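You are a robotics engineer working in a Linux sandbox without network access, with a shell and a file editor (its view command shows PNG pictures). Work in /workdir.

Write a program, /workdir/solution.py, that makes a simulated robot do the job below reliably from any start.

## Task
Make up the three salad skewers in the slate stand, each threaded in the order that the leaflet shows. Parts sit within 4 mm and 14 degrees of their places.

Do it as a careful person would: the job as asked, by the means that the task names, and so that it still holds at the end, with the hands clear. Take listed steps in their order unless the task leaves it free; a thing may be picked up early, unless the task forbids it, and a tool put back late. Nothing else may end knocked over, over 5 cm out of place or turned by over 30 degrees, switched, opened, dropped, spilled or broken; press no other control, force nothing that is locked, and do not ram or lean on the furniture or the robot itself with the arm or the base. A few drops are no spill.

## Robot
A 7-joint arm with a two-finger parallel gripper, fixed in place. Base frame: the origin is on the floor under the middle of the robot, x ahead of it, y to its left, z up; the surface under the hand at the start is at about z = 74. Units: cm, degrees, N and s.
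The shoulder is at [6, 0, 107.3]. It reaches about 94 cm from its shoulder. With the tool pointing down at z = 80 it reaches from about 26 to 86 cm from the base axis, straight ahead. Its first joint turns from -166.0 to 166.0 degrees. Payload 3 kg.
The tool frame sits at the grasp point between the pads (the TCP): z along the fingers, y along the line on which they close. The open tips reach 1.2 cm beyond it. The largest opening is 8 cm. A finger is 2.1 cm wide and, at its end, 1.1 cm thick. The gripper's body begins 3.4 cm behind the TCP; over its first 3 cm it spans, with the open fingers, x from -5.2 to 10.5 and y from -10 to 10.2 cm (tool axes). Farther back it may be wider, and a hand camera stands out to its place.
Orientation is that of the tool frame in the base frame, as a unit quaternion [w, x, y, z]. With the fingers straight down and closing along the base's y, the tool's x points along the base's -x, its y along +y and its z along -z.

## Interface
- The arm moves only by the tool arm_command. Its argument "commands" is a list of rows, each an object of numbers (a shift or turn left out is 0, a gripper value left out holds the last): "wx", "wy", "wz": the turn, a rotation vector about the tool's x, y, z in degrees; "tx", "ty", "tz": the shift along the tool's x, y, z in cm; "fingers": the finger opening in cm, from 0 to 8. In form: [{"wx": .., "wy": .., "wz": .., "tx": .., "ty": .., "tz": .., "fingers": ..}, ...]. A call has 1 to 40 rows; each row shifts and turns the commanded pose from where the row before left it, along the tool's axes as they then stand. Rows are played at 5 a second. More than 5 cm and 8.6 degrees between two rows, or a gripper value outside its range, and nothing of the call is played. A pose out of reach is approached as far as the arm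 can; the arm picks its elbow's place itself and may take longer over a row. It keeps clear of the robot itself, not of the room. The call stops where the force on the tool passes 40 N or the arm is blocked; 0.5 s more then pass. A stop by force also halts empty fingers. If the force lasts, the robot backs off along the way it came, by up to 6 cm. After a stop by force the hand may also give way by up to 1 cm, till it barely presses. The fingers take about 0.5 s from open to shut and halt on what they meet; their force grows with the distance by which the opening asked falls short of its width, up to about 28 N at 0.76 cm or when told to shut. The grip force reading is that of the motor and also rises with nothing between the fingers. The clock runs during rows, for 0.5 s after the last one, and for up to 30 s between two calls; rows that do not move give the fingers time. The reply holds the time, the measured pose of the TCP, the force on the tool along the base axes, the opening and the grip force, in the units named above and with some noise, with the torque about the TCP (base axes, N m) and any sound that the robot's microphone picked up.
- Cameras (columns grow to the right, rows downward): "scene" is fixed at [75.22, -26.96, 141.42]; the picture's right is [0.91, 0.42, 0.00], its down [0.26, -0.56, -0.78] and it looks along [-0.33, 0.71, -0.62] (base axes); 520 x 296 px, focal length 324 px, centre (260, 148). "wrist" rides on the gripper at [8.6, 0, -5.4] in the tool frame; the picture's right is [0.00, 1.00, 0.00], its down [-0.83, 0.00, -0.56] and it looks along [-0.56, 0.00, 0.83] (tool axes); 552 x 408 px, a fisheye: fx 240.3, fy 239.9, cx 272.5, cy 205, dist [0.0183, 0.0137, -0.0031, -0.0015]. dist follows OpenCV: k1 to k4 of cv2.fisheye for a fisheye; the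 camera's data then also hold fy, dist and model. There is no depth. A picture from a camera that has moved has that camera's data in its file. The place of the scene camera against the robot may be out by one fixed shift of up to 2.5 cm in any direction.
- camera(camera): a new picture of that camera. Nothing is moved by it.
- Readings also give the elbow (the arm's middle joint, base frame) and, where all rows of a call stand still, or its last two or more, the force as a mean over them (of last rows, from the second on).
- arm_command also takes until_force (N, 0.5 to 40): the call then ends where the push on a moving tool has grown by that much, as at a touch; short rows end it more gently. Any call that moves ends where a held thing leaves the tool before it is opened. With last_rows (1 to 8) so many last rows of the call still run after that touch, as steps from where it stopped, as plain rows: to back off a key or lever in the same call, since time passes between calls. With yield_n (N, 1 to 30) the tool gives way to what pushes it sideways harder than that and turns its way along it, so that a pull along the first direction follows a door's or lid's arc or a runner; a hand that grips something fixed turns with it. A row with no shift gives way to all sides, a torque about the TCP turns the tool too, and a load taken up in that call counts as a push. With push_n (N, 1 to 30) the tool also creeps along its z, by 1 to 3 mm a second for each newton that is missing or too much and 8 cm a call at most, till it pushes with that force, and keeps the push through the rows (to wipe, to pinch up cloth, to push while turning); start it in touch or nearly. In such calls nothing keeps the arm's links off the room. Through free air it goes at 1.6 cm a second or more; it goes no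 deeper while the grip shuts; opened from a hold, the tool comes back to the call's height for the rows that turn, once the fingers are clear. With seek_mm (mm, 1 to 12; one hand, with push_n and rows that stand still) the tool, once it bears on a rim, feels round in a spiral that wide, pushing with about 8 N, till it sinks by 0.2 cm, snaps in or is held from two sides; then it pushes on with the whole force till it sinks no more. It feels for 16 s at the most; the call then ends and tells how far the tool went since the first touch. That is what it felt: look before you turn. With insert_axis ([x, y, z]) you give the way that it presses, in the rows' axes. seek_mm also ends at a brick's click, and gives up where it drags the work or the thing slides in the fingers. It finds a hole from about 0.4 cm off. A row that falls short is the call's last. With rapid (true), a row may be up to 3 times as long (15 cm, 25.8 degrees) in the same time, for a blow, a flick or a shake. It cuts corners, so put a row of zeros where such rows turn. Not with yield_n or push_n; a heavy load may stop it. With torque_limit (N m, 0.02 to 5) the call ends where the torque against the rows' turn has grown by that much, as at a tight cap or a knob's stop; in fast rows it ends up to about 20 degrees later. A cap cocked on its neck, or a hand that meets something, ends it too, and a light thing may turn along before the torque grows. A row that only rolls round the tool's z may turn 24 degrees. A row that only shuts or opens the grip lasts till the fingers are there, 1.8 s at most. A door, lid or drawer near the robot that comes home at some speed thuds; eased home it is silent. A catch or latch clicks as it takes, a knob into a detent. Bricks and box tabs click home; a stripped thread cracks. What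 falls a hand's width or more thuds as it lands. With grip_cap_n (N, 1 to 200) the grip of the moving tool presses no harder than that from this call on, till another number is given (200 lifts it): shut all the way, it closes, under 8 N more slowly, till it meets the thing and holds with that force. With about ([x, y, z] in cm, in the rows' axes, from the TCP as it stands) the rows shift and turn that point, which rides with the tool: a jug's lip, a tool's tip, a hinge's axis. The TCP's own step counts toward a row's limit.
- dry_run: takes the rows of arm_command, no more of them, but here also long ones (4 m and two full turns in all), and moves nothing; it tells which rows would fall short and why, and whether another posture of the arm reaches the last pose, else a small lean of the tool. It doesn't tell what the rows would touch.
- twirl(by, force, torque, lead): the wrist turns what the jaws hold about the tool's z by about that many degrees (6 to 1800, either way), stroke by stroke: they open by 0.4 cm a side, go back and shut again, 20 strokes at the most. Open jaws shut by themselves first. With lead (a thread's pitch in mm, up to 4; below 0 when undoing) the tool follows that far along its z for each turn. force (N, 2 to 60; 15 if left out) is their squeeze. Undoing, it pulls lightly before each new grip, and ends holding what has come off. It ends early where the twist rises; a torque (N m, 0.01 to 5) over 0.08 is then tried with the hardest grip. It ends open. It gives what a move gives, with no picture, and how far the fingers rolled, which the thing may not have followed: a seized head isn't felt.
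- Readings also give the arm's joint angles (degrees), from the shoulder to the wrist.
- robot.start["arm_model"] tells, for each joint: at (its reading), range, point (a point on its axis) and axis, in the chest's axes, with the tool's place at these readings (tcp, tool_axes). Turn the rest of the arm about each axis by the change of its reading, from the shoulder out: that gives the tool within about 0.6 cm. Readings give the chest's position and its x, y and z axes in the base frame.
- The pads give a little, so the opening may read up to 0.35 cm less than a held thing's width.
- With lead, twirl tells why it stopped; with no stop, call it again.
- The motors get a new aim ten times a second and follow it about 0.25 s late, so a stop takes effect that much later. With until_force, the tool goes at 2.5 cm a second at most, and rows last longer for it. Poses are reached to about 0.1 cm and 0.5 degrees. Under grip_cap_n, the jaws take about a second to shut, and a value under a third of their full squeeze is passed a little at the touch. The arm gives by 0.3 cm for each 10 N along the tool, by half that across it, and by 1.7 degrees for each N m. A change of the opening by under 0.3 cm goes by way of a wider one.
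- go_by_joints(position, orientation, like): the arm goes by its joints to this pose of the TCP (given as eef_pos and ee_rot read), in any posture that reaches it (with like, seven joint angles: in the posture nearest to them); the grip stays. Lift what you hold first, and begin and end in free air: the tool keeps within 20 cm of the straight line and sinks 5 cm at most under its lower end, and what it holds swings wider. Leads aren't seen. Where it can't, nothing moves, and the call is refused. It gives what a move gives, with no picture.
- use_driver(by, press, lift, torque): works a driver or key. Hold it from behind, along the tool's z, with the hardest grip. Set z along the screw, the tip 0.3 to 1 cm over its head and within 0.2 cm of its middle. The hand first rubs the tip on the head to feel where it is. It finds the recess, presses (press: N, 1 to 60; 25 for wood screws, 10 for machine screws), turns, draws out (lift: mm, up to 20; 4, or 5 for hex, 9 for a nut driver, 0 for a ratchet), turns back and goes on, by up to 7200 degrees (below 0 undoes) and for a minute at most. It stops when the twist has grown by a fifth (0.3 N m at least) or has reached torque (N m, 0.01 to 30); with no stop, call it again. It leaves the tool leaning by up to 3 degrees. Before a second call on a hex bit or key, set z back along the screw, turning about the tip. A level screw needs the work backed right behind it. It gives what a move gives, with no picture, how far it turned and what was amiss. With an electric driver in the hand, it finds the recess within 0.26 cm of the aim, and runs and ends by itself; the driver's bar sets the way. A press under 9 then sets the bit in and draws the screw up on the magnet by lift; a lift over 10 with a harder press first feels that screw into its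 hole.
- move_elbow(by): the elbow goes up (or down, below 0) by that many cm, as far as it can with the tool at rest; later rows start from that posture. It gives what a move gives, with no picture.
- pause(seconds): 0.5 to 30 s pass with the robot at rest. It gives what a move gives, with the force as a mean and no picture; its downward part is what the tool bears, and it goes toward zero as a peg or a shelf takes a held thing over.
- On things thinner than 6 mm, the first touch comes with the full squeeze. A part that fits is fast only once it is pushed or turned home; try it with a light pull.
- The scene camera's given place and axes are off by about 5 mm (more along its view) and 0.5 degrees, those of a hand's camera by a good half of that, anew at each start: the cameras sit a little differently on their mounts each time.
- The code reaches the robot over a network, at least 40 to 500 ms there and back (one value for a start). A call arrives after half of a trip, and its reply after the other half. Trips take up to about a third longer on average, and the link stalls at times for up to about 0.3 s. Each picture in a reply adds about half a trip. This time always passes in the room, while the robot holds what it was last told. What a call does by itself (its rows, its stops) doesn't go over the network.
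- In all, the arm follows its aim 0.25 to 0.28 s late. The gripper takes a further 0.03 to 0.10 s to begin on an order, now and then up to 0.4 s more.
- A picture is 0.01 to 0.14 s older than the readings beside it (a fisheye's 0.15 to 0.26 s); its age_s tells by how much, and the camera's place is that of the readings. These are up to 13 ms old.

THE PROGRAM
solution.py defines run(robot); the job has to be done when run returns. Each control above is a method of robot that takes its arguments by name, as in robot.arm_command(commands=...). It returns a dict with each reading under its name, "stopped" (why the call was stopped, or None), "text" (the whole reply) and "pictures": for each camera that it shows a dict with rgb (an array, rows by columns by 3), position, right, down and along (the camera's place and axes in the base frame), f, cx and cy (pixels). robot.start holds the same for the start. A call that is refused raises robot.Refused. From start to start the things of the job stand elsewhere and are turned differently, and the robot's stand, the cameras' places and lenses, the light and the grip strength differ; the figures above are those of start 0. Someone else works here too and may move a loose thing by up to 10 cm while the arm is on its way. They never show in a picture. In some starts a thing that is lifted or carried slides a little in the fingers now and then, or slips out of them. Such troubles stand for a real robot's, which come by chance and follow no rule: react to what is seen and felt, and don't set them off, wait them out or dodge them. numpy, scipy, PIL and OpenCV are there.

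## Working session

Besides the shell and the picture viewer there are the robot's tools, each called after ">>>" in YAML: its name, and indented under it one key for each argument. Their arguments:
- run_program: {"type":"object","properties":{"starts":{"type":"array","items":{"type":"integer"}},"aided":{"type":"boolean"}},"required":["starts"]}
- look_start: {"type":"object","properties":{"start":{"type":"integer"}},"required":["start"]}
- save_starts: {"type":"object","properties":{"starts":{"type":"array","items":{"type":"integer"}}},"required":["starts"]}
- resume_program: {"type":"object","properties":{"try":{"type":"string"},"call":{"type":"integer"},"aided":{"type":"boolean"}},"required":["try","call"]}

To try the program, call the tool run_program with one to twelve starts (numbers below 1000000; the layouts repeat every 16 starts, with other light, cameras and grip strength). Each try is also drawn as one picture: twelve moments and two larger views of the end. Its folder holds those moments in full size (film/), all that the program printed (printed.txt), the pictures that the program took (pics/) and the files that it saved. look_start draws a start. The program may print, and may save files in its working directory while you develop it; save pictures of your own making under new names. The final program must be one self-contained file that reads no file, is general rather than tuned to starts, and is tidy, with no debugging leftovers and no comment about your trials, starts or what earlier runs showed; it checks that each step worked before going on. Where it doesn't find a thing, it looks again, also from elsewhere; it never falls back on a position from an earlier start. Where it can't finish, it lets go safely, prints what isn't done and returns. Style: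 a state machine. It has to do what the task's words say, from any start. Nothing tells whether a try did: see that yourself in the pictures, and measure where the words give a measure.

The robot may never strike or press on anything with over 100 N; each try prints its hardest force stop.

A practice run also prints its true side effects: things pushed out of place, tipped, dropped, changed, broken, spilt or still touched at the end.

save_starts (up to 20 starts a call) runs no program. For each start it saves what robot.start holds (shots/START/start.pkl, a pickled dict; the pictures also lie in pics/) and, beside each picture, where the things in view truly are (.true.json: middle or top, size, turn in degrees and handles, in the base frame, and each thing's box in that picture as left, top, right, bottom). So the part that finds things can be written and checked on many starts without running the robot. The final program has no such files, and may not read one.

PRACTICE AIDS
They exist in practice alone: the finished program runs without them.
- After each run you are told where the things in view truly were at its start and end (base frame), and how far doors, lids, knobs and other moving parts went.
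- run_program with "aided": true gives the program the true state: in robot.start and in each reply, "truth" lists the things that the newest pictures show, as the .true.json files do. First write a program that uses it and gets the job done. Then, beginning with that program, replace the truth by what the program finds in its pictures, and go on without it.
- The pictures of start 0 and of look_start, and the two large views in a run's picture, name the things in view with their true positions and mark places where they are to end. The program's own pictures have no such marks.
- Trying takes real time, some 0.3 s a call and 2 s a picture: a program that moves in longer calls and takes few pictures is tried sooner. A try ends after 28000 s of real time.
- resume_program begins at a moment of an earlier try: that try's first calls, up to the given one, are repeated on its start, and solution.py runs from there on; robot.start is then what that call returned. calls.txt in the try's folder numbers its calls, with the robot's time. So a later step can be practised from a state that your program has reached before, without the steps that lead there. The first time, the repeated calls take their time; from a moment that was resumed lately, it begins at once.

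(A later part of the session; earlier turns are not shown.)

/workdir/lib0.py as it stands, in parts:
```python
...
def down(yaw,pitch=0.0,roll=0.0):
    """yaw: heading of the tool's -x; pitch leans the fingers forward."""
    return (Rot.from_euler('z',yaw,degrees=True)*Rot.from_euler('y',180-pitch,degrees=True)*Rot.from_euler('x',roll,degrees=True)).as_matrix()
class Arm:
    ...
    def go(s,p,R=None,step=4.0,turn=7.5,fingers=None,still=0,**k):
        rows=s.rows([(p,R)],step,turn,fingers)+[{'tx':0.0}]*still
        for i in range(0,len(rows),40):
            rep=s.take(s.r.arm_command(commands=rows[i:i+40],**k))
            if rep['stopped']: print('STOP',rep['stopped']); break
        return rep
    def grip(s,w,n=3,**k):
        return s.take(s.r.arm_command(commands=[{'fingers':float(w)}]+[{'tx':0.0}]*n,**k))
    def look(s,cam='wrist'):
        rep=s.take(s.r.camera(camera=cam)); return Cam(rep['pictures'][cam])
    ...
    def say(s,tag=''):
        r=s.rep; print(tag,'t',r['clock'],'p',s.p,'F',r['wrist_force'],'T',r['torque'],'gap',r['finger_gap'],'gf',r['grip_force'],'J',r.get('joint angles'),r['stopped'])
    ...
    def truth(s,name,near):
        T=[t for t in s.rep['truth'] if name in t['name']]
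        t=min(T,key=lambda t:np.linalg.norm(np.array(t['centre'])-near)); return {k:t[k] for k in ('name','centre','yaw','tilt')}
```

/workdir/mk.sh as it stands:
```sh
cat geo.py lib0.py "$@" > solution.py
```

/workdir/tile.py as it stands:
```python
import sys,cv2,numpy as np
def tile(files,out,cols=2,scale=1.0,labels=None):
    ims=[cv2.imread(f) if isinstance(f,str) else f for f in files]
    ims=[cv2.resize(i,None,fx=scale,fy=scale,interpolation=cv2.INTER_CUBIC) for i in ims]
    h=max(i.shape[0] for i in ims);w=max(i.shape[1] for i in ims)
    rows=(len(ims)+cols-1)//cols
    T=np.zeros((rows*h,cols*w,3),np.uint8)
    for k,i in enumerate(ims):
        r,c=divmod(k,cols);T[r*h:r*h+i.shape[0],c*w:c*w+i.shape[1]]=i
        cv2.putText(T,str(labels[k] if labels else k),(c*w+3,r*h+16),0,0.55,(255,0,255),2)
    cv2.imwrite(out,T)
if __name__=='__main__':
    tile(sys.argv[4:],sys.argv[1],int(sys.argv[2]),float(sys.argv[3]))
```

>>> resume_program:
  try: "runs/005_start0"
  call: 78
  aided: true

```text
start 0: the program ran to its end; ended at 150 s after 52 calls; force stops 0; side effects: none; picture: runs/006_start0/film.png
truly, at the start (base frame, cm): steel skewer middle [12.4, 61.1, 82.5], turned 69.0 degrees; steel skewer middle [14.0, 65.3, 82.5], turned 69.0 degrees; steel skewer middle [15.6, 69.5, 82.5], turned 69.0 degrees; cucumber chunk middle [55.6, 50.1, 75.9], turned -80.0 degrees; cheese cube middle [79.0, 36.8, 75.0], turned 164.0 degrees; cherry tomato middle [54.7, 39.3, 76.3], turned -171.0 degrees; carrot chunk middle [50.8, 14.7, 74.6], turned -68.0 degrees; black olive middle [49.4, 41.1, 76.2], turned -125.0 degrees; carrot chunk middle [63.3, 12.8, 74.6], turned -3.0 degrees; cherry tomato middle [45.6, 34.4, 76.3], turned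 -79.0 degrees; cucumber chunk middle [72.0, 48.1, 74.7], turned 110.0 degrees; black olive middle [42.9, 24.3, 75.0], turned 156.0 degrees; cheese cube middle [41.9, 54.2, 75.0], turned 12.0 degrees; cheese cube middle [55.9, 18.4, 76.2], turned -35.0 degrees; black olive middle [55.9, 27.8, 76.2], turned 175.0 degrees; carrot chunk middle [39.3, 28.4, 75.2], turned -42.0 degrees
truly, at the end (base frame, cm): steel skewer middle [37.4, 47.4, 82.5], turned 135.0 degrees; steel skewer middle [31.8, 53.1, 82.5], turned 135.0 degrees; steel skewer middle [26.2, 58.7, 82.5], turned 135.0 degrees; cucumber chunk middle [55.6, 50.1, 75.9], turned -80.0 degrees; cheese cube middle [79.0, 36.8, 75.0], turned 164.0 degrees; cherry tomato middle [54.7, 39.3, 76.3], turned -171.0 degrees; carrot chunk middle [50.8, 14.7, 74.6], turned -68.0 degrees; black olive middle [49.4, 41.1, 76.2], turned -125.0 degrees; carrot chunk middle [63.3, 12.8, 74.6], turned -3.0 degrees; cherry tomato middle [45.6, 34.4, 76.3], turned -79.0 degrees; cucumber chunk middle [72.0, 48.1, 74.7], turned 110.0 degrees; black olive middle [42.9, 24.3, 75.0], turned 156.0 degrees; cheese cube middle [41.9, 54.2, 75.0], turned 12.0 degrees; cheese cube middle [55.9, 18.4, 76.2], turned -35.0 degrees; black olive middle [55.9, 27.8, 76.2], turned 175.0 degrees; carrot chunk middle [39.3, 28.4, 75.2], turned -42.0 degrees
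 0.22] [-0.   -0.   -0.11] [50.0, 10.1, 3.3, 121.8, -1.2, 48.1, 9.1]
[ 0.    0.   -0.05] cmd [0.  0.  0.1] err [0.14 0.3  0.14] [-0.   -0.   -0.11] [49.9, 10.0, 3.4, 121.7, -1.2, 48.2, 9.1]
[ 0.    0.   -0.05] cmd [0.   0.   0.05] err [0.19 0.19 0.08] [-0.   -0.   -0.11] [49.9, 9.9, 3.3, 121.8, -1.2, 48.3, 9.0]
[ 0.    0.   -0.05] cmd [0. 0. 0.] err [0.2  0.2  0.14] [-0.   -0.   -0.11] [49.9, 9.9, 3.3, 121.8, -1.2, 48.3, 9.0]
[ 0  0 -2] cmd [ 0.  0. -2.] err [0.37 0.24 0.12] [0. 0. 0.] [49.7, 7.9, 3.5, 121.1, -1.0, 51.0, 8.9]
[0 0 0] cmd [ 0.  0. -2.] err [0.36 0.24 0.14] [-0.   -0.   -0.11] [49.8, 7.9, 3.5, 121.1, -1.0, 51.0, 8.9]
[0 0 0] cmd [ 0.  0. -2.] err [0.36 0.24 0.14] [-0.   -0.   -0.11] [49.8, 7.9, 3.5, 121.1, -1.0, 51.0, 8.9]
[0 0 1] cmd [ 0.  0. -1.] err [0.35 0.24 0.11] [ 0.06  0.15 -0.  ] [49.7, 8.8, 3.6, 121.6, -1.1, 49.7, 9.0]
[0 0 0] cmd [ 0.  0. -1.] err [0.34 0.24 0.07] [0. 0. 0.] [49.7, 8.7, 3.6, 121.6, -1.1, 49.7, 9.0]
[0.  0.  0.5] cmd [ 0.   0.  -0.5] err [0.24 0.21 0.08] [ 0.06  0.15 -0.11] [49.7, 9.3, 3.6, 121.6, -1.2, 49.1, 9.0]
[0.  0.  0.5] cmd [0. 0. 0.] err [0.27 0.13 0.1 ] [-0.   -0.   -0.11] [49.6, 9.7, 3.6, 122.0, -1.2, 48.3, 8.9]
[0.  0.1 0.5] cmd [0.  0.1 0.5] err [0.19 0.25 0.02] [ 0.06  0.15 -0.11] [49.7, 10.2, 3.7, 121.9, -1.3, 47.9, 9.2]
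[ 0.  -0.1  0.5] cmd [0. 0. 1.] err [0.22 0.22 0.09] [ 0.06  0.15 -0.11] [49.6, 10.6, 3.6, 122.3, -1.3, 47.1, 9.1]
[0.1 0.  0.5] cmd [0.1 0.  1.5] err [0.26 0.18 0.13] [-0.   -0.   -0.11] [49.5, 10.9, 3.6, 122.8, -1.4, 46.3, 9.1]
[-0.1  0.   0.5] cmd [0. 0. 2.] err [0.22 0.12 0.03] [-0.   -0.   -0.11] [49.5, 11.5, 3.6, 122.7, -1.5, 45.8, 9.1]
[0 3 0] cmd [0. 3. 2.] err [0.15 0.01 0.2 ] [ 0.06  0.15 -0.  ] [51.2, 12.5, 4.8, 121.5, -2.0, 46.0, 12.4]
[0 0 0] cmd [0. 3. 2.] err [ 0.15 -0.    0.18] [-0.   -0.   -0.11] [51.2, 12.5, 4.8, 121.6, -1.9, 46.0, 12.2]
[ 0 -3  0] cmd [0. 0. 2.] err [ 0.17  0.31 -0.07] [-0.11 -0.04 -0.11] [49.3, 11.5, 4.0, 122.6, -1.4, 45.9, 9.2]
[0 0 0] cmd [0. 0. 2.] err [ 0.17  0.31 -0.03] [-0.   -0.   -0.11] [49.3, 11.5, 4.0, 122.6, -1.5, 45.9, 9.3]
[3 0 0] cmd [3. 0. 2.] err [0.17 0.05 0.02] [0. 0. 0.] [49.2, 7.1, 4.2, 128.9, -1.2, 43.9, 9.3]
[0 0 0] cmd [3. 0. 2.] err [ 0.12  0.05 -0.02] [-0.   -0.   -0.11] [49.2, 7.2, 4.2, 128.7, -1.2, 44.1, 9.3]
[-3  0  0] cmd [0. 0. 2.] err [0.43 0.28 0.21] [-0.04  0.11 -0.11] [52.9, 11.5, 0.3, 123.0, -0.4, 45.6, 8.4]
[0 0 0] cmd [0. 0. 2.] err [0.38 0.17 0.26] [-0.   -0.   -0.11] [52.8, 11.4, 0.3, 123.1, -0.5, 45.4, 8.5]
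```

```bash
cd /workdir; d=$(ls -d runs/*|tail -1); cut -c1-170 $d/printed.txt | head -32;  set -- $(ls runs/005_start0/pics/*wrist.png); python3 - <<'E'
import glob,cv2
from tile import tile
fs=sorted(glob.glob('runs/005_start0/pics/*wrist.png'))[1:]
tile([cv2.imread(f)[90:290,200:340] for f in fs[:9]]+[cv2.imread(fs[9])[90:290,130+140*k:270+140*k] for k in range(2)],'v/a.png',6,2.4)
E
```

```text
[0 0 0] cmd [0. 0. 0.] err [0.   0.01 0.02] [-0.   -0.   -0.11] [49.9, 10.0, 3.1, 121.4, -1.1, 48.6, 8.7]
[0 0 0] cmd [0. 0. 0.] err [0.   0.01 0.01] [-0.   -0.   -0.11] [49.9, 10.0, 3.1, 121.4, -1.1, 48.6, 8.7]
[0.05 0.   0.  ] cmd [0.05 0.   0.  ] err [ 0.03  0.09 -0.  ] [-0.   -0.   -0.11] [49.9, 9.9, 3.1, 121.6, -1.1, 48.5, 8.8]
[0.05 0.   0.  ] cmd [0.1 0.  0. ] err [-0.03  0.08  0.01] [-0.   -0.   -0.11] [49.9, 9.9, 3.1, 121.6, -1.1, 48.6, 8.8]
[0.05 0.   0.  ] cmd [0.15 0.   0.  ] err [0.02 0.11 0.03] [-0.   -0.   -0.11] [49.9, 9.7, 3.2, 121.8, -1.1, 48.5, 8.8]
[0.05 0.   0.  ] cmd [0.2 0.  0. ] err [0.06 0.14 0.14] [-0.   -0.   -0.11] [50.0, 9.7, 3.2, 122.0, -1.1, 48.3, 8.9]
[0.05 0.   0.  ] cmd [0.25 0.   0.  ] err [0.11 0.19 0.1 ] [-0.   -0.   -0.11] [50.0, 9.6, 3.2, 122.2, -1.1, 48.3, 8.9]
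[-0.05  0.    0.  ] cmd [0.2 0.  0. ] err [0.13 0.28 0.12] [0. 0. 0.] [50.0, 9.6, 3.3, 122.0, -1.1, 48.3, 9.1]
[-0.05  0.    0.  ] cmd [0.15 0.   0.  ] err [0.18 0.27 0.12] [-0.   -0.   -0.11] [50.0, 9.6, 3.2, 122.1, -1.1, 48.3, 9.0]
[-0.05  0.    0.  ] cmd [0.1 0.  0. ] err [0.23 0.27 0.11] [-0.   -0.   -0.11] [50.0, 9.6, 3.2, 122.1, -1.1, 48.3, 9.0]
[-0.05  0.    0.  ] cmd [0.05 0.   0.  ] err [0.15 0.21 0.1 ] [-0.   -0.   -0.11] [50.0, 9.8, 3.2, 121.8, -1.2, 48.4, 9.0]
[-0.05  0.    0.  ] cmd [0. 0. 0.] err [ 0.15  0.33 -0.01] [-0.   -0.   -0.11] [50.1, 9.8, 3.3, 121.6, -1.2, 48.6, 9.1]
[0.   0.05 0.  ] cmd [0.   0.05 0.  ] err [0.16 0.31 0.12] [-0.   -0.   -0.11] [50.0, 9.9, 3.3, 121.7, -1.2, 48.4, 9.1]
[0.   0.05 0.  ] cmd [0.  0.1 0. ] err [0.14 0.32 0.11] [-0.   -0.   -0.11] [50.1, 10.0, 3.3, 121.6, -1.2, 48.5, 9.2]
[0.   0.05 0.  ] cmd [0.   0.15 0.  ] err [0.14 0.27 0.11] [-0.   -0.   -0.11] [50.1, 10.0, 3.3, 121.6, -1.2, 48.5, 9.2]
[0.   0.05 0.  ] cmd [0.  0.2 0. ] err [0.14 0.22 0.11] [-0.   -0.   -0.11] [50.1, 10.0, 3.3, 121.6, -1.2, 48.5, 9.2]
[0.   0.05 0.  ] cmd [0.   0.25 0.  ] err [0.09 0.28 0.09] [-0.   -0.   -0.11] [50.2, 10.0, 3.4, 121.5, -1.2, 48.5, 9.3]
[ 0.   -0.05  0.  ] cmd [0.  0.2 0. ] err [0.12 0.23 0.1 ] [0. 0. 0.] [50.1, 10.0, 3.3, 121.6, -1.2, 48.4, 9.2]
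[ 0.   -0.05  0.  ] cmd [0.   0.15 0.  ] err [0.3  0.2  0.11] [0. 0. 0.] [50.0, 9.7, 3.3, 121.9, -1.2, 48.3, 9.1]
[ 0.   -0.05  0.  ] cmd [0.  0.1 0. ] err [0.21 0.12 0.09] [-0.   -0.   -0.11] [49.9, 9.8, 3.3, 121.8, -1.1, 48.4, 9.0]
[ 0.   -0.05  0.  ] cmd [0.   0.05 0.  ] err [0.21 0.18 0.09] [-0.   -0.   -0.11] [49.9, 9.8, 3.3, 121.8, -1.2, 48.4, 9.0]
[ 0.   -0.05  0.  ] cmd [0. 0. 0.] err [0.25 0.14 0.11] [0. 0. 0.] [49.9, 9.7, 3.3, 121.9, -1.1, 48.4, 8.9]
[0.   0.   0.05] cmd [0.   0.   0.05] err [0.11 0.2  0.07] [-0.04  0.11 -0.11] [49.9, 9.9, 3.3, 121.6, -1.2, 48.5, 9.0]
[0.   0.   0.05] cmd [0.  0.  0.1] err [ 0.12  0.19 -0.  ] [-0.   -0.   -0.11] [49.9, 9.9, 3.3, 121.6, -1.2, 48.4, 9.0]
[0.   0.   0.05] cmd [0.   0.   0.15] err [0.12 0.19 0.07] [-0.   -0.   -0.11] [49.9, 10.0, 3.3, 121.7, -1.2, 48.3, 9.0]
[0.   0.   0.05] cmd [0.  0.  0.2] err [0.12 0.19 0.01] [-0.   -0.   -0.11] [49.9, 10.0, 3.3, 121.7, -1.2, 48.3, 9.0]
[0.   0.   0.05] cmd [0.   0.   0.25] err [0.17 0.23 0.1 ] [-0.   -0.   -0.11] [49.9, 10.1, 3.3, 121.8, -1.2, 48.1, 9.0]
[ 0.    0.   -0.05] cmd [0.  0.  0.2] err [0.17 0.23 0.15] [-0.   -0.   -0.11] [49.9, 10.1, 3.3, 121.8, -1.2, 48.1, 9.0]
[ 0.    0.   -0.05] cmd [0.   0.   0.15] err [0.13 0.31 0.22] [-0.   -0.   -0.11] [50.0, 10.1, 3.3, 121.8, -1.2, 48.1, 9.1]
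[ 0.    0.   -0.05] cmd [0.  0.  0.1] err [0.14 0.3  0.14] [-0.   -0.   -0.11] [49.9, 10.0, 3.4, 121.7, -1.2, 48.2, 9.1]
[ 0.    0.   -0.05] cmd [0.   0.   0.05] err [0.19 0.19 0.08] [-0.   -0.   -0.11] [49.9, 9.9, 3.3, 121.8, -1.2, 48.3, 9.0]
[ 0.    0.   -0.05] cmd [0. 0. 0.] err [0.2  0.2  0.14] [-0.   -0.   -0.11] [49.9, 9.9, 3.3, 121.8, -1.2, 48.3, 9.0]
```

View /workdir/v/a.png

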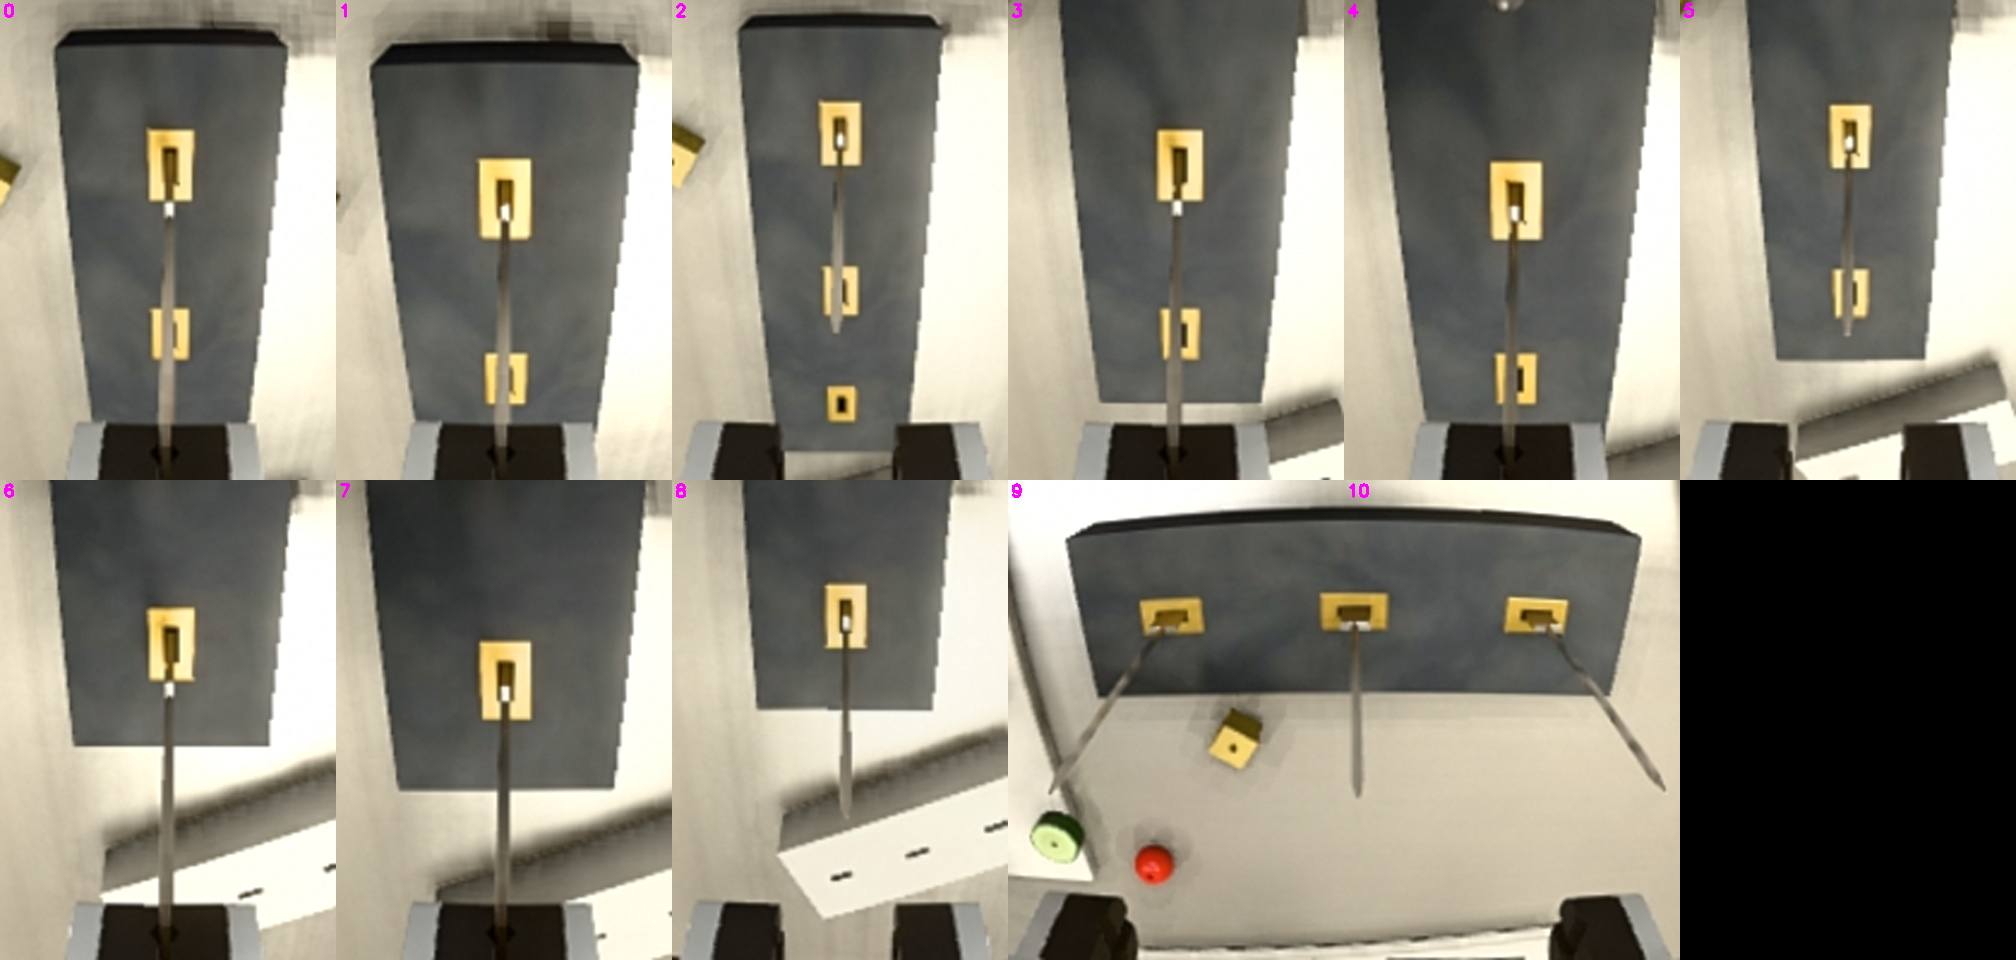

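```bash
cd /workdir; cat >> lib0.py <<'E'
    def trim(s,p,tol=0.05,n=6):
        for i in range(n):
            e=np.asarray(p)-s.p
            if np.linalg.norm(e[:2])<tol and abs(e[2])<0.2: break
            s.go(p,None)
        return i
E
cat > e5.py <<'E'
def run(robot):
    a=Arm(robot)
    K={0:np.array([26.15,58.7,90]),1:np.array([31.8,53.1,90]),2:np.array([37.4,47.4,90])}
    for name,P,yaw,k in (('cucumber',[55.6,50.1,75.9],45,0),('carrot',[63.3,12.8,74.6],20,1),('cheese',[55.9,18.4,76.2],55,2),('cheese',[41.9,54.2,75.0],102,0),('tomato',[54.7,39.3,76.3],45,1),('olive',[55.9,27.8,76.2],45,2)):
        P=np.array(P); floor=74 if P[2]<75.5 else 75.2; z=max(P[2],floor+1.35)
        a.go([*a.p[:2],97]);a.go([*P[:2],97],down(yaw),fingers=5)
        a.go([*P[:2],z+5],down(yaw)); a.look(); a.go([*P[:2],z],down(yaw),step=2);a.trim([*P[:2],z])
        a.grip(0,2,grip_cap_n=10); a.say(name); a.look(); print(a.truth(name,P))
        a.go([*P[:2],96],down(yaw)); a.go(K[k]+[0,0,6],down(45)); a.go(K[k]+[0,0,2.5],down(45),still=1);a.look()
        t=a.truth(name,K[k]); s=a.truth('skewer',K[k]); off=np.array(t['centre'])-a.p; print(t,s,off)
        T=np.array([*s['centre'][:2],90])-off
        print(a.trim(T+[0,0,1.4])); a.look()
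        a.go(T+[0,0,-2.0],step=0.4,until_force=2.5); a.say('down'); a.look(); print(a.truth(name,K[k]),a.truth('skewer',K[k]))
        r=a.grip(4.5,3); print(r['text'][-200:] if 'sound' in r['text'] else '');a.go(a.p+[0,0,6],step=2); a.look(); print(a.truth(name,K[k]-[0,0,8]),a.truth('skewer',K[k]))
    a.look('scene')
E
sh mk.sh e5.py
```

```text
(no output)
```

>>> resume_program:
  try: "runs/005_start0"
  call: 78
  aided: true

```text
start 0: the program ran to its end; ended at 283 s after 148 calls; force stops 8, the hardest at 52 N; side effects: none; picture: runs/007_start0/film.png
truly, at the start (base frame, cm): steel skewer middle [12.4, 61.1, 82.5], turned 69.0 degrees; steel skewer middle [14.0, 65.3, 82.5], turned 69.0 degrees; steel skewer middle [15.6, 69.5, 82.5], turned 69.0 degrees; cucumber chunk middle [55.6, 50.1, 75.9], turned -80.0 degrees; cheese cube middle [79.0, 36.8, 75.0], turned 164.0 degrees; cherry tomato middle [54.7, 39.3, 76.3], turned -171.0 degrees; carrot chunk middle [50.8, 14.7, 74.6], turned -68.0 degrees; black olive middle [49.4, 41.1, 76.2], turned -125.0 degrees; carrot chunk middle [63.3, 12.8, 74.6], turned -3.0 degrees; cherry tomato middle [45.6, 34.4, 76.3], turned -79.0 degrees; cucumber chunk middle [72.0, 48.1, 74.7], turned 110.0 degrees; black olive middle [42.9, 24.3, 75.0], turned 156.0 degrees; cheese cube middle [41.9, 54.2, 75.0], turned 12.0 degrees; cheese cube middle [55.9, 18.4, 76.2], turned -35.0 degrees; black olive middle [55.9, 27.8, 76.2], turned 175.0 degrees; carrot chunk middle [39.3, 28.4, 75.2], turned -42.0 degrees
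truly, at the end (base frame, cm): steel skewer middle [37.5, 47.4, 82.5], turned 135.0 degrees; steel skewer middle [31.9, 53.0, 82.5], turned 135.0 degrees; steel skewer middle [26.2, 58.7, 82.5], turned 135.0 degrees; cucumber chunk middle [26.2, 58.7, 79.7], turned -79.0 degrees; cheese cube middle [79.0, 36.8, 75.0], turned 164.0 degrees; cherry tomato middle [31.8, 53.0, 81.4], turned -171.0 degrees; carrot chunk middle [50.8, 14.7, 74.6], turned -68.0 degrees; black olive middle [49.5, 40.5, 76.2], turned -125.0 degrees; carrot chunk middle [31.8, 53.0, 79.6], turned 21.0 degrees; cherry tomato middle [45.6, 33.9, 76.3], turned -79.0 degrees; cucumber chunk middle [72.0, 48.1, 74.7], turned 110.0 degrees; black olive middle [42.9, 24.3, 75.0], turned 156.0 degrees; cheese cube middle [26.2, 58.7, 81.4], turned -45.0 degrees; cheese cube middle [37.5, 47.4, 80.0], turned -46.0 degrees; black olive middle [37.5, 47.4, 82.0], turned 173.0 degrees; carrot chunk middle [39.3, 28.4, 75.2], turned -42.0 degrees
[25.8, 58.4, 91.1], 'yaw': -45.0, 'tilt': 0} {'name': 'steel skewer', 'centre': [26.1, 58.7, 82.5], 'yaw': 135.0, 'tilt': 0} [-0.17 -0.23 -1.34]
5
down t 225.9 p [26.26 59.06 89.42] F [0.1, 0.7, 0.0] T [0.02, 0.0, 0.03] gap 1.94 gf 8.4 J [64.2, 25.9, 7.2, 110.7, -4.4, 43.6, 29.2] None
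{'name': 'cheese cube', 'centre': [26.1, 58.9, 88.1], 'yaw': -45.0, 'tilt': 0} {'name': 'steel skewer', 'centre': [26.1, 58.8, 82.5], 'yaw': 135.0, 'tilt': 0}

{'name': 'cheese cube', 'centre': [26.2, 58.7, 81.4], 'yaw': -45.0, 'tilt': 0} {'name': 'steel skewer', 'centre': [26.2, 58.7, 82.5], 'yaw': 135.0, 'tilt': 0}
tomato t 239.9 p [54.7  39.31 76.52] F [-0.3, 0.0, 0.5] T [-0.02, -0.01, 0.01] gap 2.52 gf 8.0 J [40.1, 40.8, -1.2, 108.3, 1.8, 30.8, -7.6] None
{'name': 'cherry tomato', 'centre': [54.4, 39.0, 76.4], 'yaw': -170.0, 'tilt': 0}
{'name': 'cherry tomato', 'centre': [31.4, 52.7, 92.2], 'yaw': -171.0, 'tilt': 0} {'name': 'steel skewer', 'centre': [31.9, 53.0, 82.5], 'yaw': 135.0, 'tilt': 0} [-0.28 -0.31 -0.14]
5
down t 255.0 p [32.08 53.28 88.  ] F [0.8, -1.2, -0.8] T [-0.01, 0.0, 0.03] gap 2.51 gf 8.2 J [59.0, 22.9, 5.0, 118.0, -3.4, 39.3, 21.3] None
{'name': 'cherry tomato', 'centre': [31.8, 53.0, 87.8], 'yaw': -171.0, 'tilt': 0} {'name': 'steel skewer', 'centre': [31.9, 53.0, 82.5], 'yaw': 135.0, 'tilt': 0}

{'name': 'cherry tomato', 'centre': [31.8, 53.0, 81.4], 'yaw': -171.0, 'tilt': 0} {'name': 'steel skewer', 'centre': [31.9, 53.0, 82.5], 'yaw': 135.0, 'tilt': 0}
STOP stopped in row 3: the force on the tool passed its limit at 40 N (the readings are from after the stop); the commanded pose is now the measured one
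olive t 269.6 p [55.87 27.82 76.59] F [0.3, -0.6, 0.7] T [0.02, -0.01, 0.01] gap 1.82 gf 8.0 J [34.3, 34.6, -4.6, 120.7, 6.2, 24.8, -20.2] None
{'name': 'black olive', 'centre': [55.6, 27.6, 76.3], 'yaw': 174.0, 'tilt': 0}
{'name': 'black olive', 'centre': [37.4, 47.0, 92.4], 'yaw': 174.0, 'tilt': 0} {'name': 'steel skewer', 'centre': [37.4, 47.4, 82.5], 'yaw': 135.0, 'tilt': 0} [-0.25 -0.29 -0.29]
1
down t 278.7 p [37.81 48.11 88.32] F [-0.3, -0.2, 0.3] T [0.0, -0.01, 0.0] gap 1.82 gf 8.2 J [53.3, 20.2, 3.2, 121.7, -1.4, 38.0, 12.4] None
{'name': 'black olive', 'centre': [37.5, 47.8, 88.0], 'yaw': 174.0, 'tilt': 0} {'name': 'steel skewer', 'centre': [37.5, 47.6, 82.5], 'yaw': 135.0, 'tilt': 2}

{'name': 'black olive', 'centre': [37.5, 47.4, 82.0], 'yaw': 173.0, 'tilt': 0} {'name': 'steel skewer', 'centre': [37.5, 47.4, 82.5], 'yaw': 135.0, 'tilt': 0}
```

```bash
cd /workdir; d=$(ls -d runs/*|tail -1); cut -c1-190 $d/printed.txt | head -22;  python3 - $d <<'E'
import glob,cv2,sys
from tile import tile
fs=sorted(glob.glob(sys.argv[1]+'/pics/*wrist.png'))[-36:]
tile([cv2.imread(f)[120:350,170:370] for f in fs],'v/a.png',6,1.4)
E
```

```text
cucumber t 115.4 p [55.66 50.04 76.53] F [0.5, -0.3, 0.2] T [-0.03, 0.03, 0.01] gap 3.22 gf 8.4 J [45.9, 51.8, -0.8, 86.4, 1.3, 41.8, -0.4] None
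{'name': 'cucumber chunk', 'centre': [55.6, 50.0, 75.9], 'yaw': -79.0, 'tilt': 0}
{'name': 'cucumber chunk', 'centre': [26.1, 58.8, 91.8], 'yaw': -79.0, 'tilt': 0} {'name': 'steel skewer', 'centre': [26.2, 58.7, 82.5], 'yaw': 135.0, 'tilt': 0} [ 0.    0.01 -0.64]
1
down t 124.7 p [26.36 58.52 88.89] F [0.2, 0.4, 0.4] T [-0.04, -0.01, 0.0] gap 3.24 gf 8.2 J [65.3, 25.6, 5.7, 111.9, -3.1, 42.5, 27.7] None
{'name': 'cucumber chunk', 'centre': [26.3, 58.5, 88.3], 'yaw': -79.0, 'tilt': 0} {'name': 'steel skewer', 'centre': [26.2, 58.6, 82.5], 'yaw': 135.0, 'tilt': 1}

{'name': 'cucumber chunk', 'centre': [26.2, 58.7, 79.7], 'yaw': -79.0, 'tilt': 0} {'name': 'steel skewer', 'centre': [26.2, 58.7, 82.5], 'yaw': 135.0, 'tilt': 0}
STOP stopped in row 3: the force on the tool passed its limit at 40 N (the readings are from after the stop); the commanded pose is now the measured one
STOP stopped in row 1: the force on the tool passed its limit at 41 N (the readings are from after the stop); the commanded pose is now the measured one
STOP stopped in row 1: the force on the tool passed its limit at 52 N (the readings are from after the stop); the commanded pose is now the measured one
carrot t 147.8 p [63.46 13.47 76.27] F [-3.4, 8.9, 24.2] T [0.41, 0.39, -0.11] gap 2.38 gf 8.4 J [20.2, 37.3, -6.7, 116.4, 18.2, 26.5, -21.7] None
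{'name': 'carrot chunk', 'centre': [63.1, 13.4, 74.7], 'yaw': -2.0, 'tilt': 3}
{'name': 'carrot chunk', 'centre': [31.6, 52.8, 91.1], 'yaw': 23.0, 'tilt': 2} {'name': 'steel skewer', 'centre': [31.8, 53.1, 82.5], 'yaw': 135.0, 'tilt': 0} [-0.3  -0.31 -1.54]
5
down t 164.9 p [32.39 53.49 89.6 ] F [0.1, 0.3, -0.9] T [0.01, 0.01, -0.01] gap 2.32 gf 8.3 J [58.3, 21.7, 5.7, 116.9, -3.5, 41.8, 21.0] None
{'name': 'carrot chunk', 'centre': [32.1, 53.2, 88.1], 'yaw': 23.0, 'tilt': 2} {'name': 'steel skewer', 'centre': [31.9, 53.1, 82.5], 'yaw': 135.0, 'tilt': 1}

{'name': 'carrot chunk', 'centre': [31.7, 53.0, 79.6], 'yaw': 23.0, 'tilt': 0} {'name': 'steel skewer', 'centre': [31.8, 53.0, 82.5], 'yaw': 135.0, 'tilt': 0}
cheese t 182.3 p [55.93 18.37 76.58] F [0.6, 0.2, -0.5] T [-0.02, -0.02, 0.02] gap 1.96 gf 8.1 J [28.9, 30.9, -7.4, 128.6, 11.0, 21.0, -42.7] None
{'name': 'cheese cube', 'centre': [55.6, 17.9, 76.2], 'yaw': -35.0, 'tilt': 1}
{'name': 'cheese cube', 'centre': [36.9, 47.0, 92.2], 'yaw': -46.0, 'tilt': 1} {'name': 'steel skewer', 'centre': [37.4, 47.4, 82.5], 'yaw': 135.0, 'tilt': 0} [-0.37 -0.4  -0.34]
```

View /workdir/v/a.png

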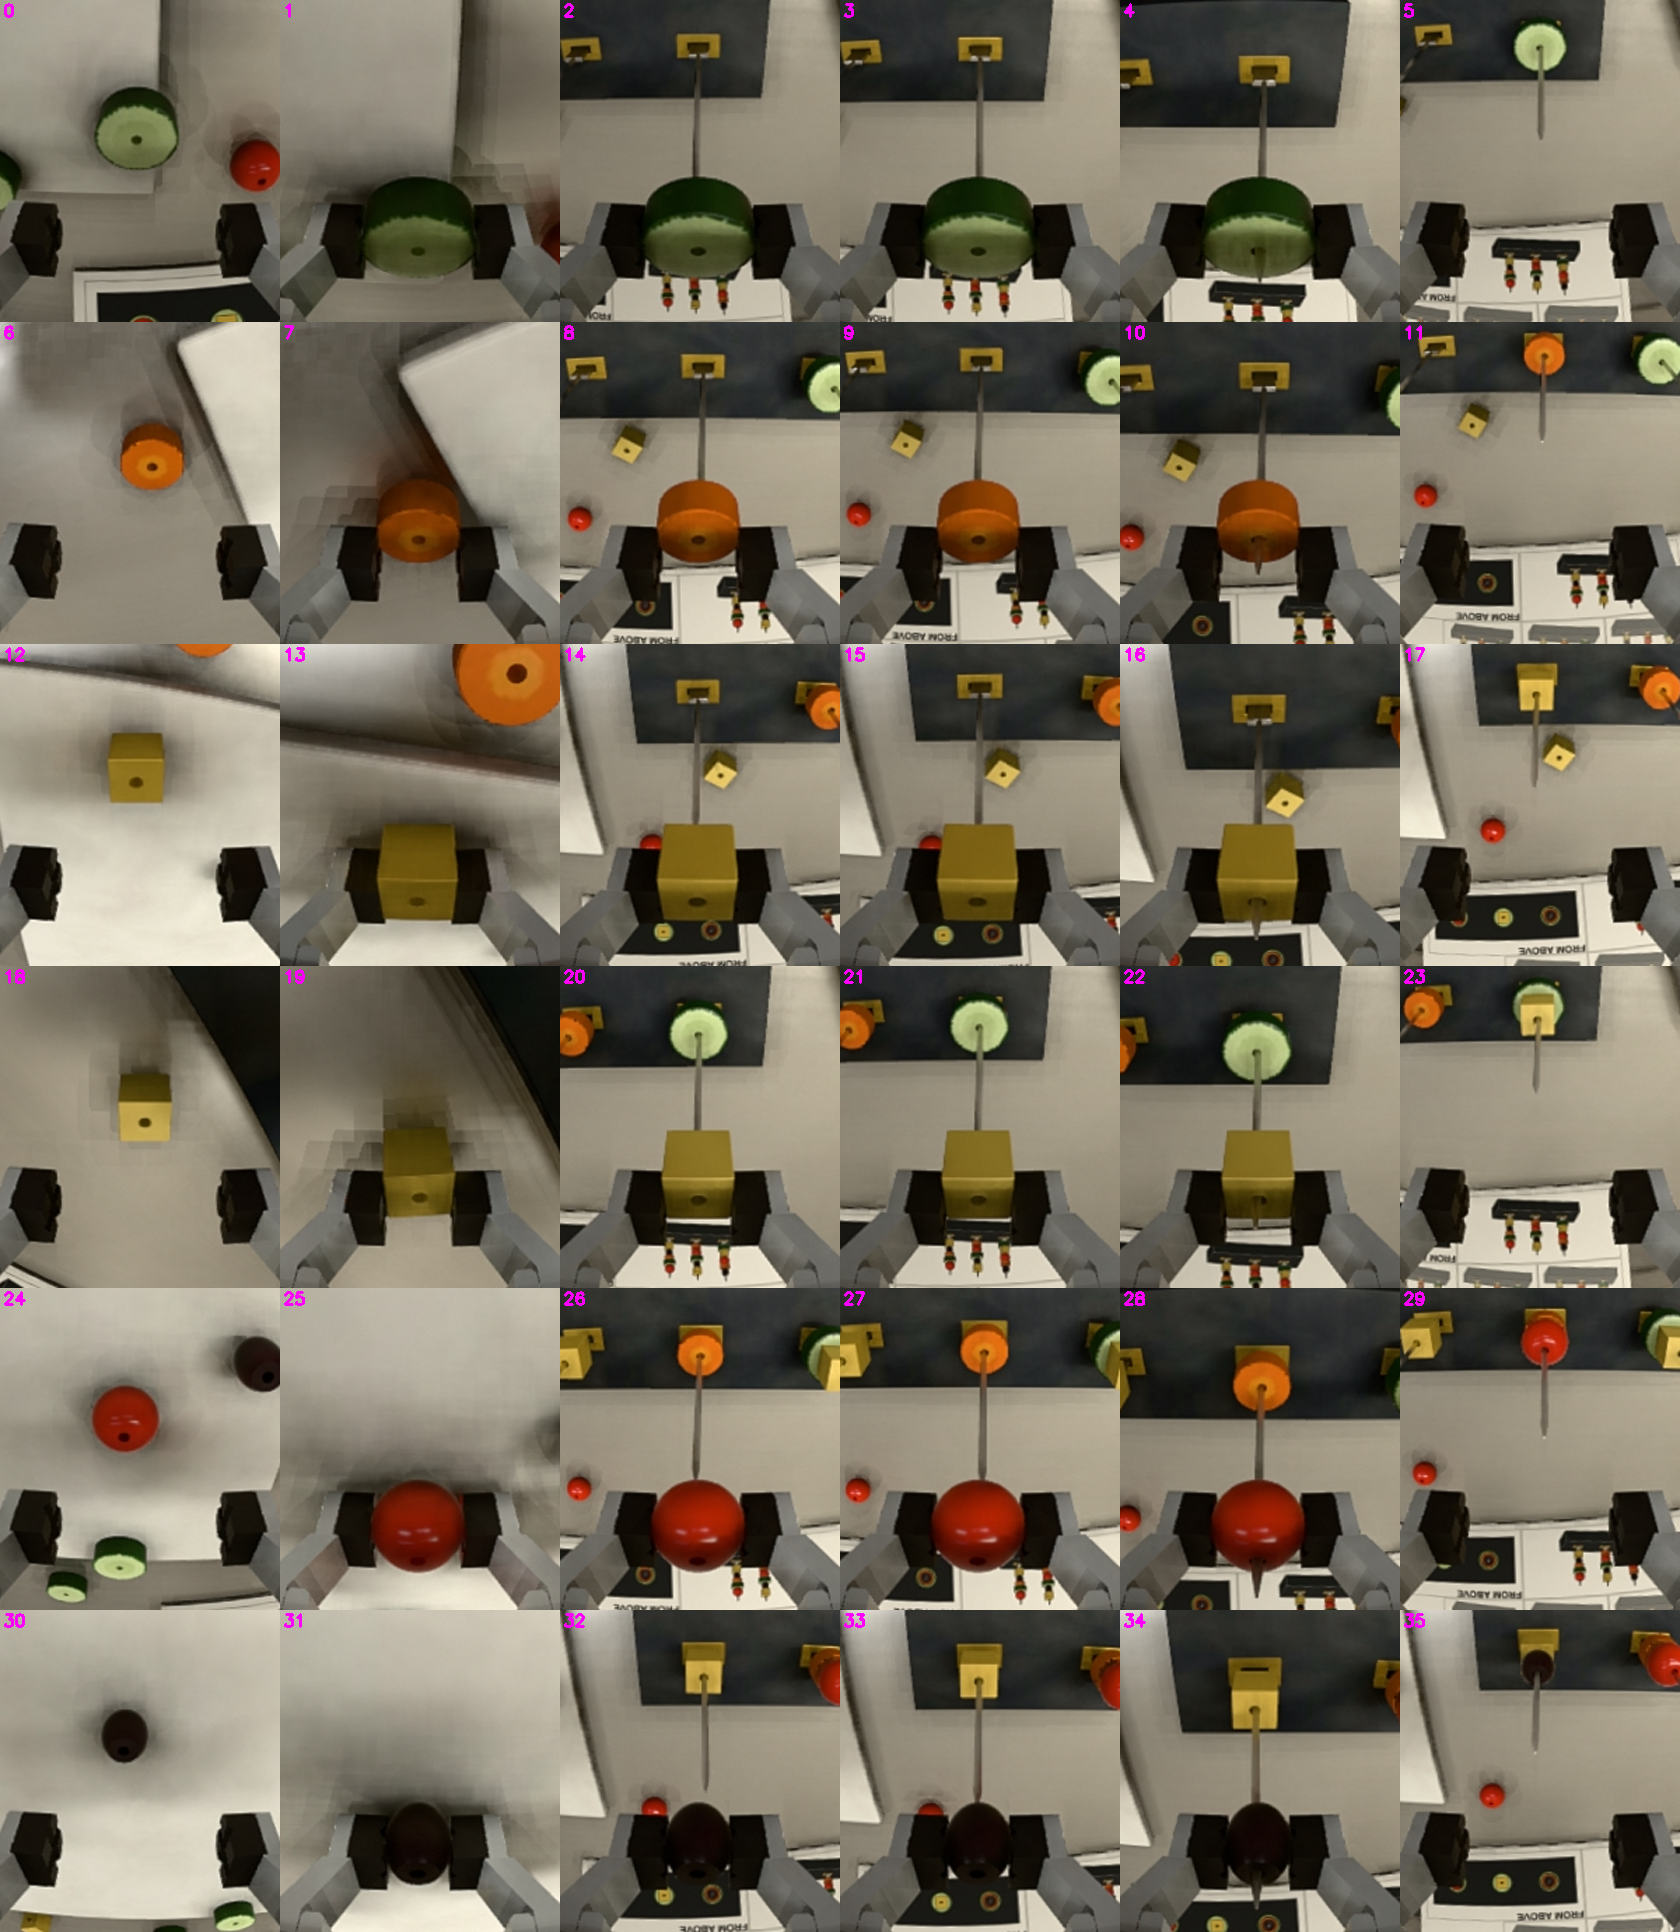

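```bash
cd /workdir; cat > e6.py <<'E'
def run(robot):
    a=Arm(robot)
    P=np.array([37.5,69.5])-2*np.array([.7,.7])+np.array([3,-3])
    a.go([*P,100],down(20),fingers=3); a.go([*P,90],down(-30))
    for pitch,z0 in ((0,77),(-20,77),(-40,78),(-50,79),(-60,80),(-70,81),(15,78),(25,79),(35,81),(45,83)):
        R=down(-30,pitch)
        a.go([*P,86],None);a.go([*P,86],R); a.go([*P,z0],R,step=2,until_force=5)
        a.go([*P,74.5],R,step=0.2,until_force=3,still=0); a.say(pitch)
        F=np.array(a.rep['wrist_force']);print('   z',a.p[2]-74, 'pitch',np.degrees(np.arctan2(a.R[:2,2]@[np.cos(np.radians(-30)),np.sin(np.radians(-30))],-a.R[2,2])))
        if pitch in (0,-60,35): a.look('scene')
    a.go([*P,90],None); a.go([*P,100],down(20))
    # show the hand to the scene camera
    C=np.array(robot.start['pictures']['scene']['position']); al=robot.start['pictures']['scene']['along']
    H=np.array([63,-1,120.])
    a.go([50,20,112],down(25)); 
    for yaw in (25,-65,115):
        a.go(H+[0,0,-8],down(yaw),still=2); a.say(); a.look('scene')
E
sh mk.sh e6.py
```

```text
(no output)
```

>>> run_program:
  starts: [0]

```text
start 0: the program ran to its end; ended at 128 s after 54 calls; force stops 0; side effects: none; picture: runs/008_start0/film.png
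truly, at the start (base frame, cm): steel skewer middle [12.4, 61.1, 82.5], turned 69.0 degrees; steel skewer middle [14.0, 65.3, 82.5], turned 69.0 degrees; steel skewer middle [15.6, 69.5, 82.5], turned 69.0 degrees; cucumber chunk middle [55.6, 50.1, 75.9], turned -80.0 degrees; cheese cube middle [79.0, 36.8, 75.0], turned 164.0 degrees; cherry tomato middle [54.7, 39.3, 76.3], turned -171.0 degrees; carrot chunk middle [50.8, 14.7, 74.6], turned -68.0 degrees; black olive middle [49.4, 41.1, 76.2], turned -125.0 degrees; carrot chunk middle [63.3, 12.8, 74.6], turned -3.0 degrees; cherry tomato middle [45.6, 34.4, 76.3], turned -79.0 degrees; cucumber chunk middle [72.0, 48.1, 74.7], turned 110.0 degrees; black olive middle [42.9, 24.3, 75.0], turned 156.0 degrees; cheese cube middle [41.9, 54.2, 75.0], turned 12.0 degrees; cheese cube middle [55.9, 18.4, 76.2], turned -35.0 degrees; black olive middle [55.9, 27.8, 76.2], turned 175.0 degrees; carrot chunk middle [39.3, 28.4, 75.2], turned -42.0 degrees
truly, at the end (base frame, cm): steel skewer middle [11.9, 61.3, 82.5], turned 69.0 degrees; steel skewer middle [13.4, 65.4, 82.5], turned 69.0 degrees; steel skewer middle [15.5, 69.5, 82.5], turned 69.0 degrees; cheese cube middle [79.0, 36.8, 75.0], turned 164.0 degrees; cherry tomato middle [54.7, 39.3, 76.3], turned -171.0 degrees; carrot chunk middle [50.8, 14.7, 74.6], turned -68.0 degrees; black olive middle [49.4, 41.1, 76.2], turned -125.0 degrees; carrot chunk middle [63.3, 12.8, 74.6], turned -3.0 degrees; cherry tomato middle [45.6, 34.4, 76.3], turned -79.0 degrees; cucumber chunk middle [72.0, 48.1, 74.7], turned 110.0 degrees; black olive middle [42.9, 24.3, 75.0], turned 156.0 degrees; cheese cube middle [41.8, 54.0, 75.0], turned 12.0 degrees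; cheese cube middle [55.9, 18.4, 76.2], turned -35.0 degrees; black olive middle [55.9, 27.8, 76.2], turned 175.0 degrees; carrot chunk middle [39.3, 28.4, 75.2], turned -42.0 degrees; jam pot middle [87.0, 4.9, 75.3], turned -45.0 degrees
nded pose now lies on the row's line, as far along as the tool got
   z 4.140000000000001 pitch -69.62786336660236
STOP stopped in row 15: the force on the tool changed by as much as was asked; the commanded pose now lies on the row's line, as far along as the tool got
15 t 75.1 p [39.14 65.15 75.44] F [-0.7, 0.3, 0.0] T [0.04, -0.01, 0.0] gap 3.03 gf 0.0 J [70.8, 59.4, -7.0, 74.3, -11.7, 49.3, 105.0] stopped in row 15: the force on the tool changed by as much as was asked; the commanded pose now lies on the row's line, as far along as the tool got
   z 1.4399999999999977 pitch 15.024727120326855
STOP stopped in row 19: the force on the tool changed by as much as was asked; the commanded pose now lies on the row's line, as far along as the tool got
25 t 85.4 p [39.06 65.04 75.59] F [0.8, 0.1, 0.6] T [-0.04, 0.06, 0.01] gap 3.03 gf 0.1 J [75.9, 61.2, -11.5, 72.0, -18.2, 53.3, 111.5] stopped in row 19: the force on the tool changed by as much as was asked; the commanded pose now lies on the row's line, as far along as the tool got
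   z 1.5900000000000034 pitch 25.02661191458429
STOP stopped in row 26: the force on the tool changed by as much as was asked; the commanded pose now lies on the row's line, as far along as the tool got
35 t 96.3 p [39.13 65.08 76.35] F [-0.4, -0.8, 0.3] T [0.0, 0.04, 0.01] gap 3.03 gf 0.1 J [80.2, 63.8, -15.3, 68.2, -23.6, 59.3, 116.2] stopped in row 26: the force on the tool changed by as much as was asked; the commanded pose now lies on the row's line, as far along as the tool got
   z 2.3499999999999943 pitch 34.75524110381851
STOP stopped in row 32: the force on the tool changed by as much as was asked; the commanded pose now lies on the row's line, as far along as the tool got
45 t 107.9 p [38.95 65.13 77.3 ] F [0.3, -0.8, 0.2] T [0.01, -0.01, 0.0] gap 3.03 gf 0.0 J [85.4, 67.4, -20.8, 64.0, -26.6, 65.8, 119.4] stopped in row 32: the force on the tool changed by as much as was asked; the commanded pose now lies on the row's line, as far along as the tool got
   z 3.299999999999997 pitch 45.042035862543216
 t 117.5 p [ 62.95  -1.09 112.1 ] F [-0.1, 0.3, 1.4] T [0.0, -0.02, -0.03] gap 3.03 gf 0.2 J [28.2, 2.2, -29.8, 108.7, 1.1, 69.4, -26.9] None
 t 121.4 p [ 63.06  -0.98 111.92] F [-0.5, 0.4, 0.5] T [0.02, -0.01, -0.02] gap 3.03 gf 0.1 J [27.9, 2.6, -29.3, 108.5, 1.1, 69.3, 63.1] None
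 t 127.6 p [ 62.94  -0.98 111.73] F [-0.1, 0.4, 0.4] T [-0.03, -0.01, 0.03] gap 3.03 gf 0.0 J [21.2, 2.2, -22.5, 109.2, 1.0, 68.8, -116.7] None
```

```bash
cd /workdir; d=$(ls -d runs/*|tail -1); grep "  z" $d/printed.txt; set -- $(ls $d/pics/*scene.png); python3 tile.py v/a.png 2 1.8 $2 $3 $4 $5 $6 $7
```

```text
   z 1.2000000000000028 pitch 0.14054506472840983
   z 1.5 pitch -20.095300047290337
   z 1.5900000000000034 pitch -39.965059701665126
   z 1.5900000000000034 pitch -50.16174056913796
   z 2.8599999999999994 pitch -60.03454372651344
   z 4.140000000000001 pitch -69.62786336660236
   z 1.4399999999999977 pitch 15.024727120326855
   z 1.5900000000000034 pitch 25.02661191458429
   z 2.3499999999999943 pitch 34.75524110381851
   z 3.299999999999997 pitch 45.042035862543216
```

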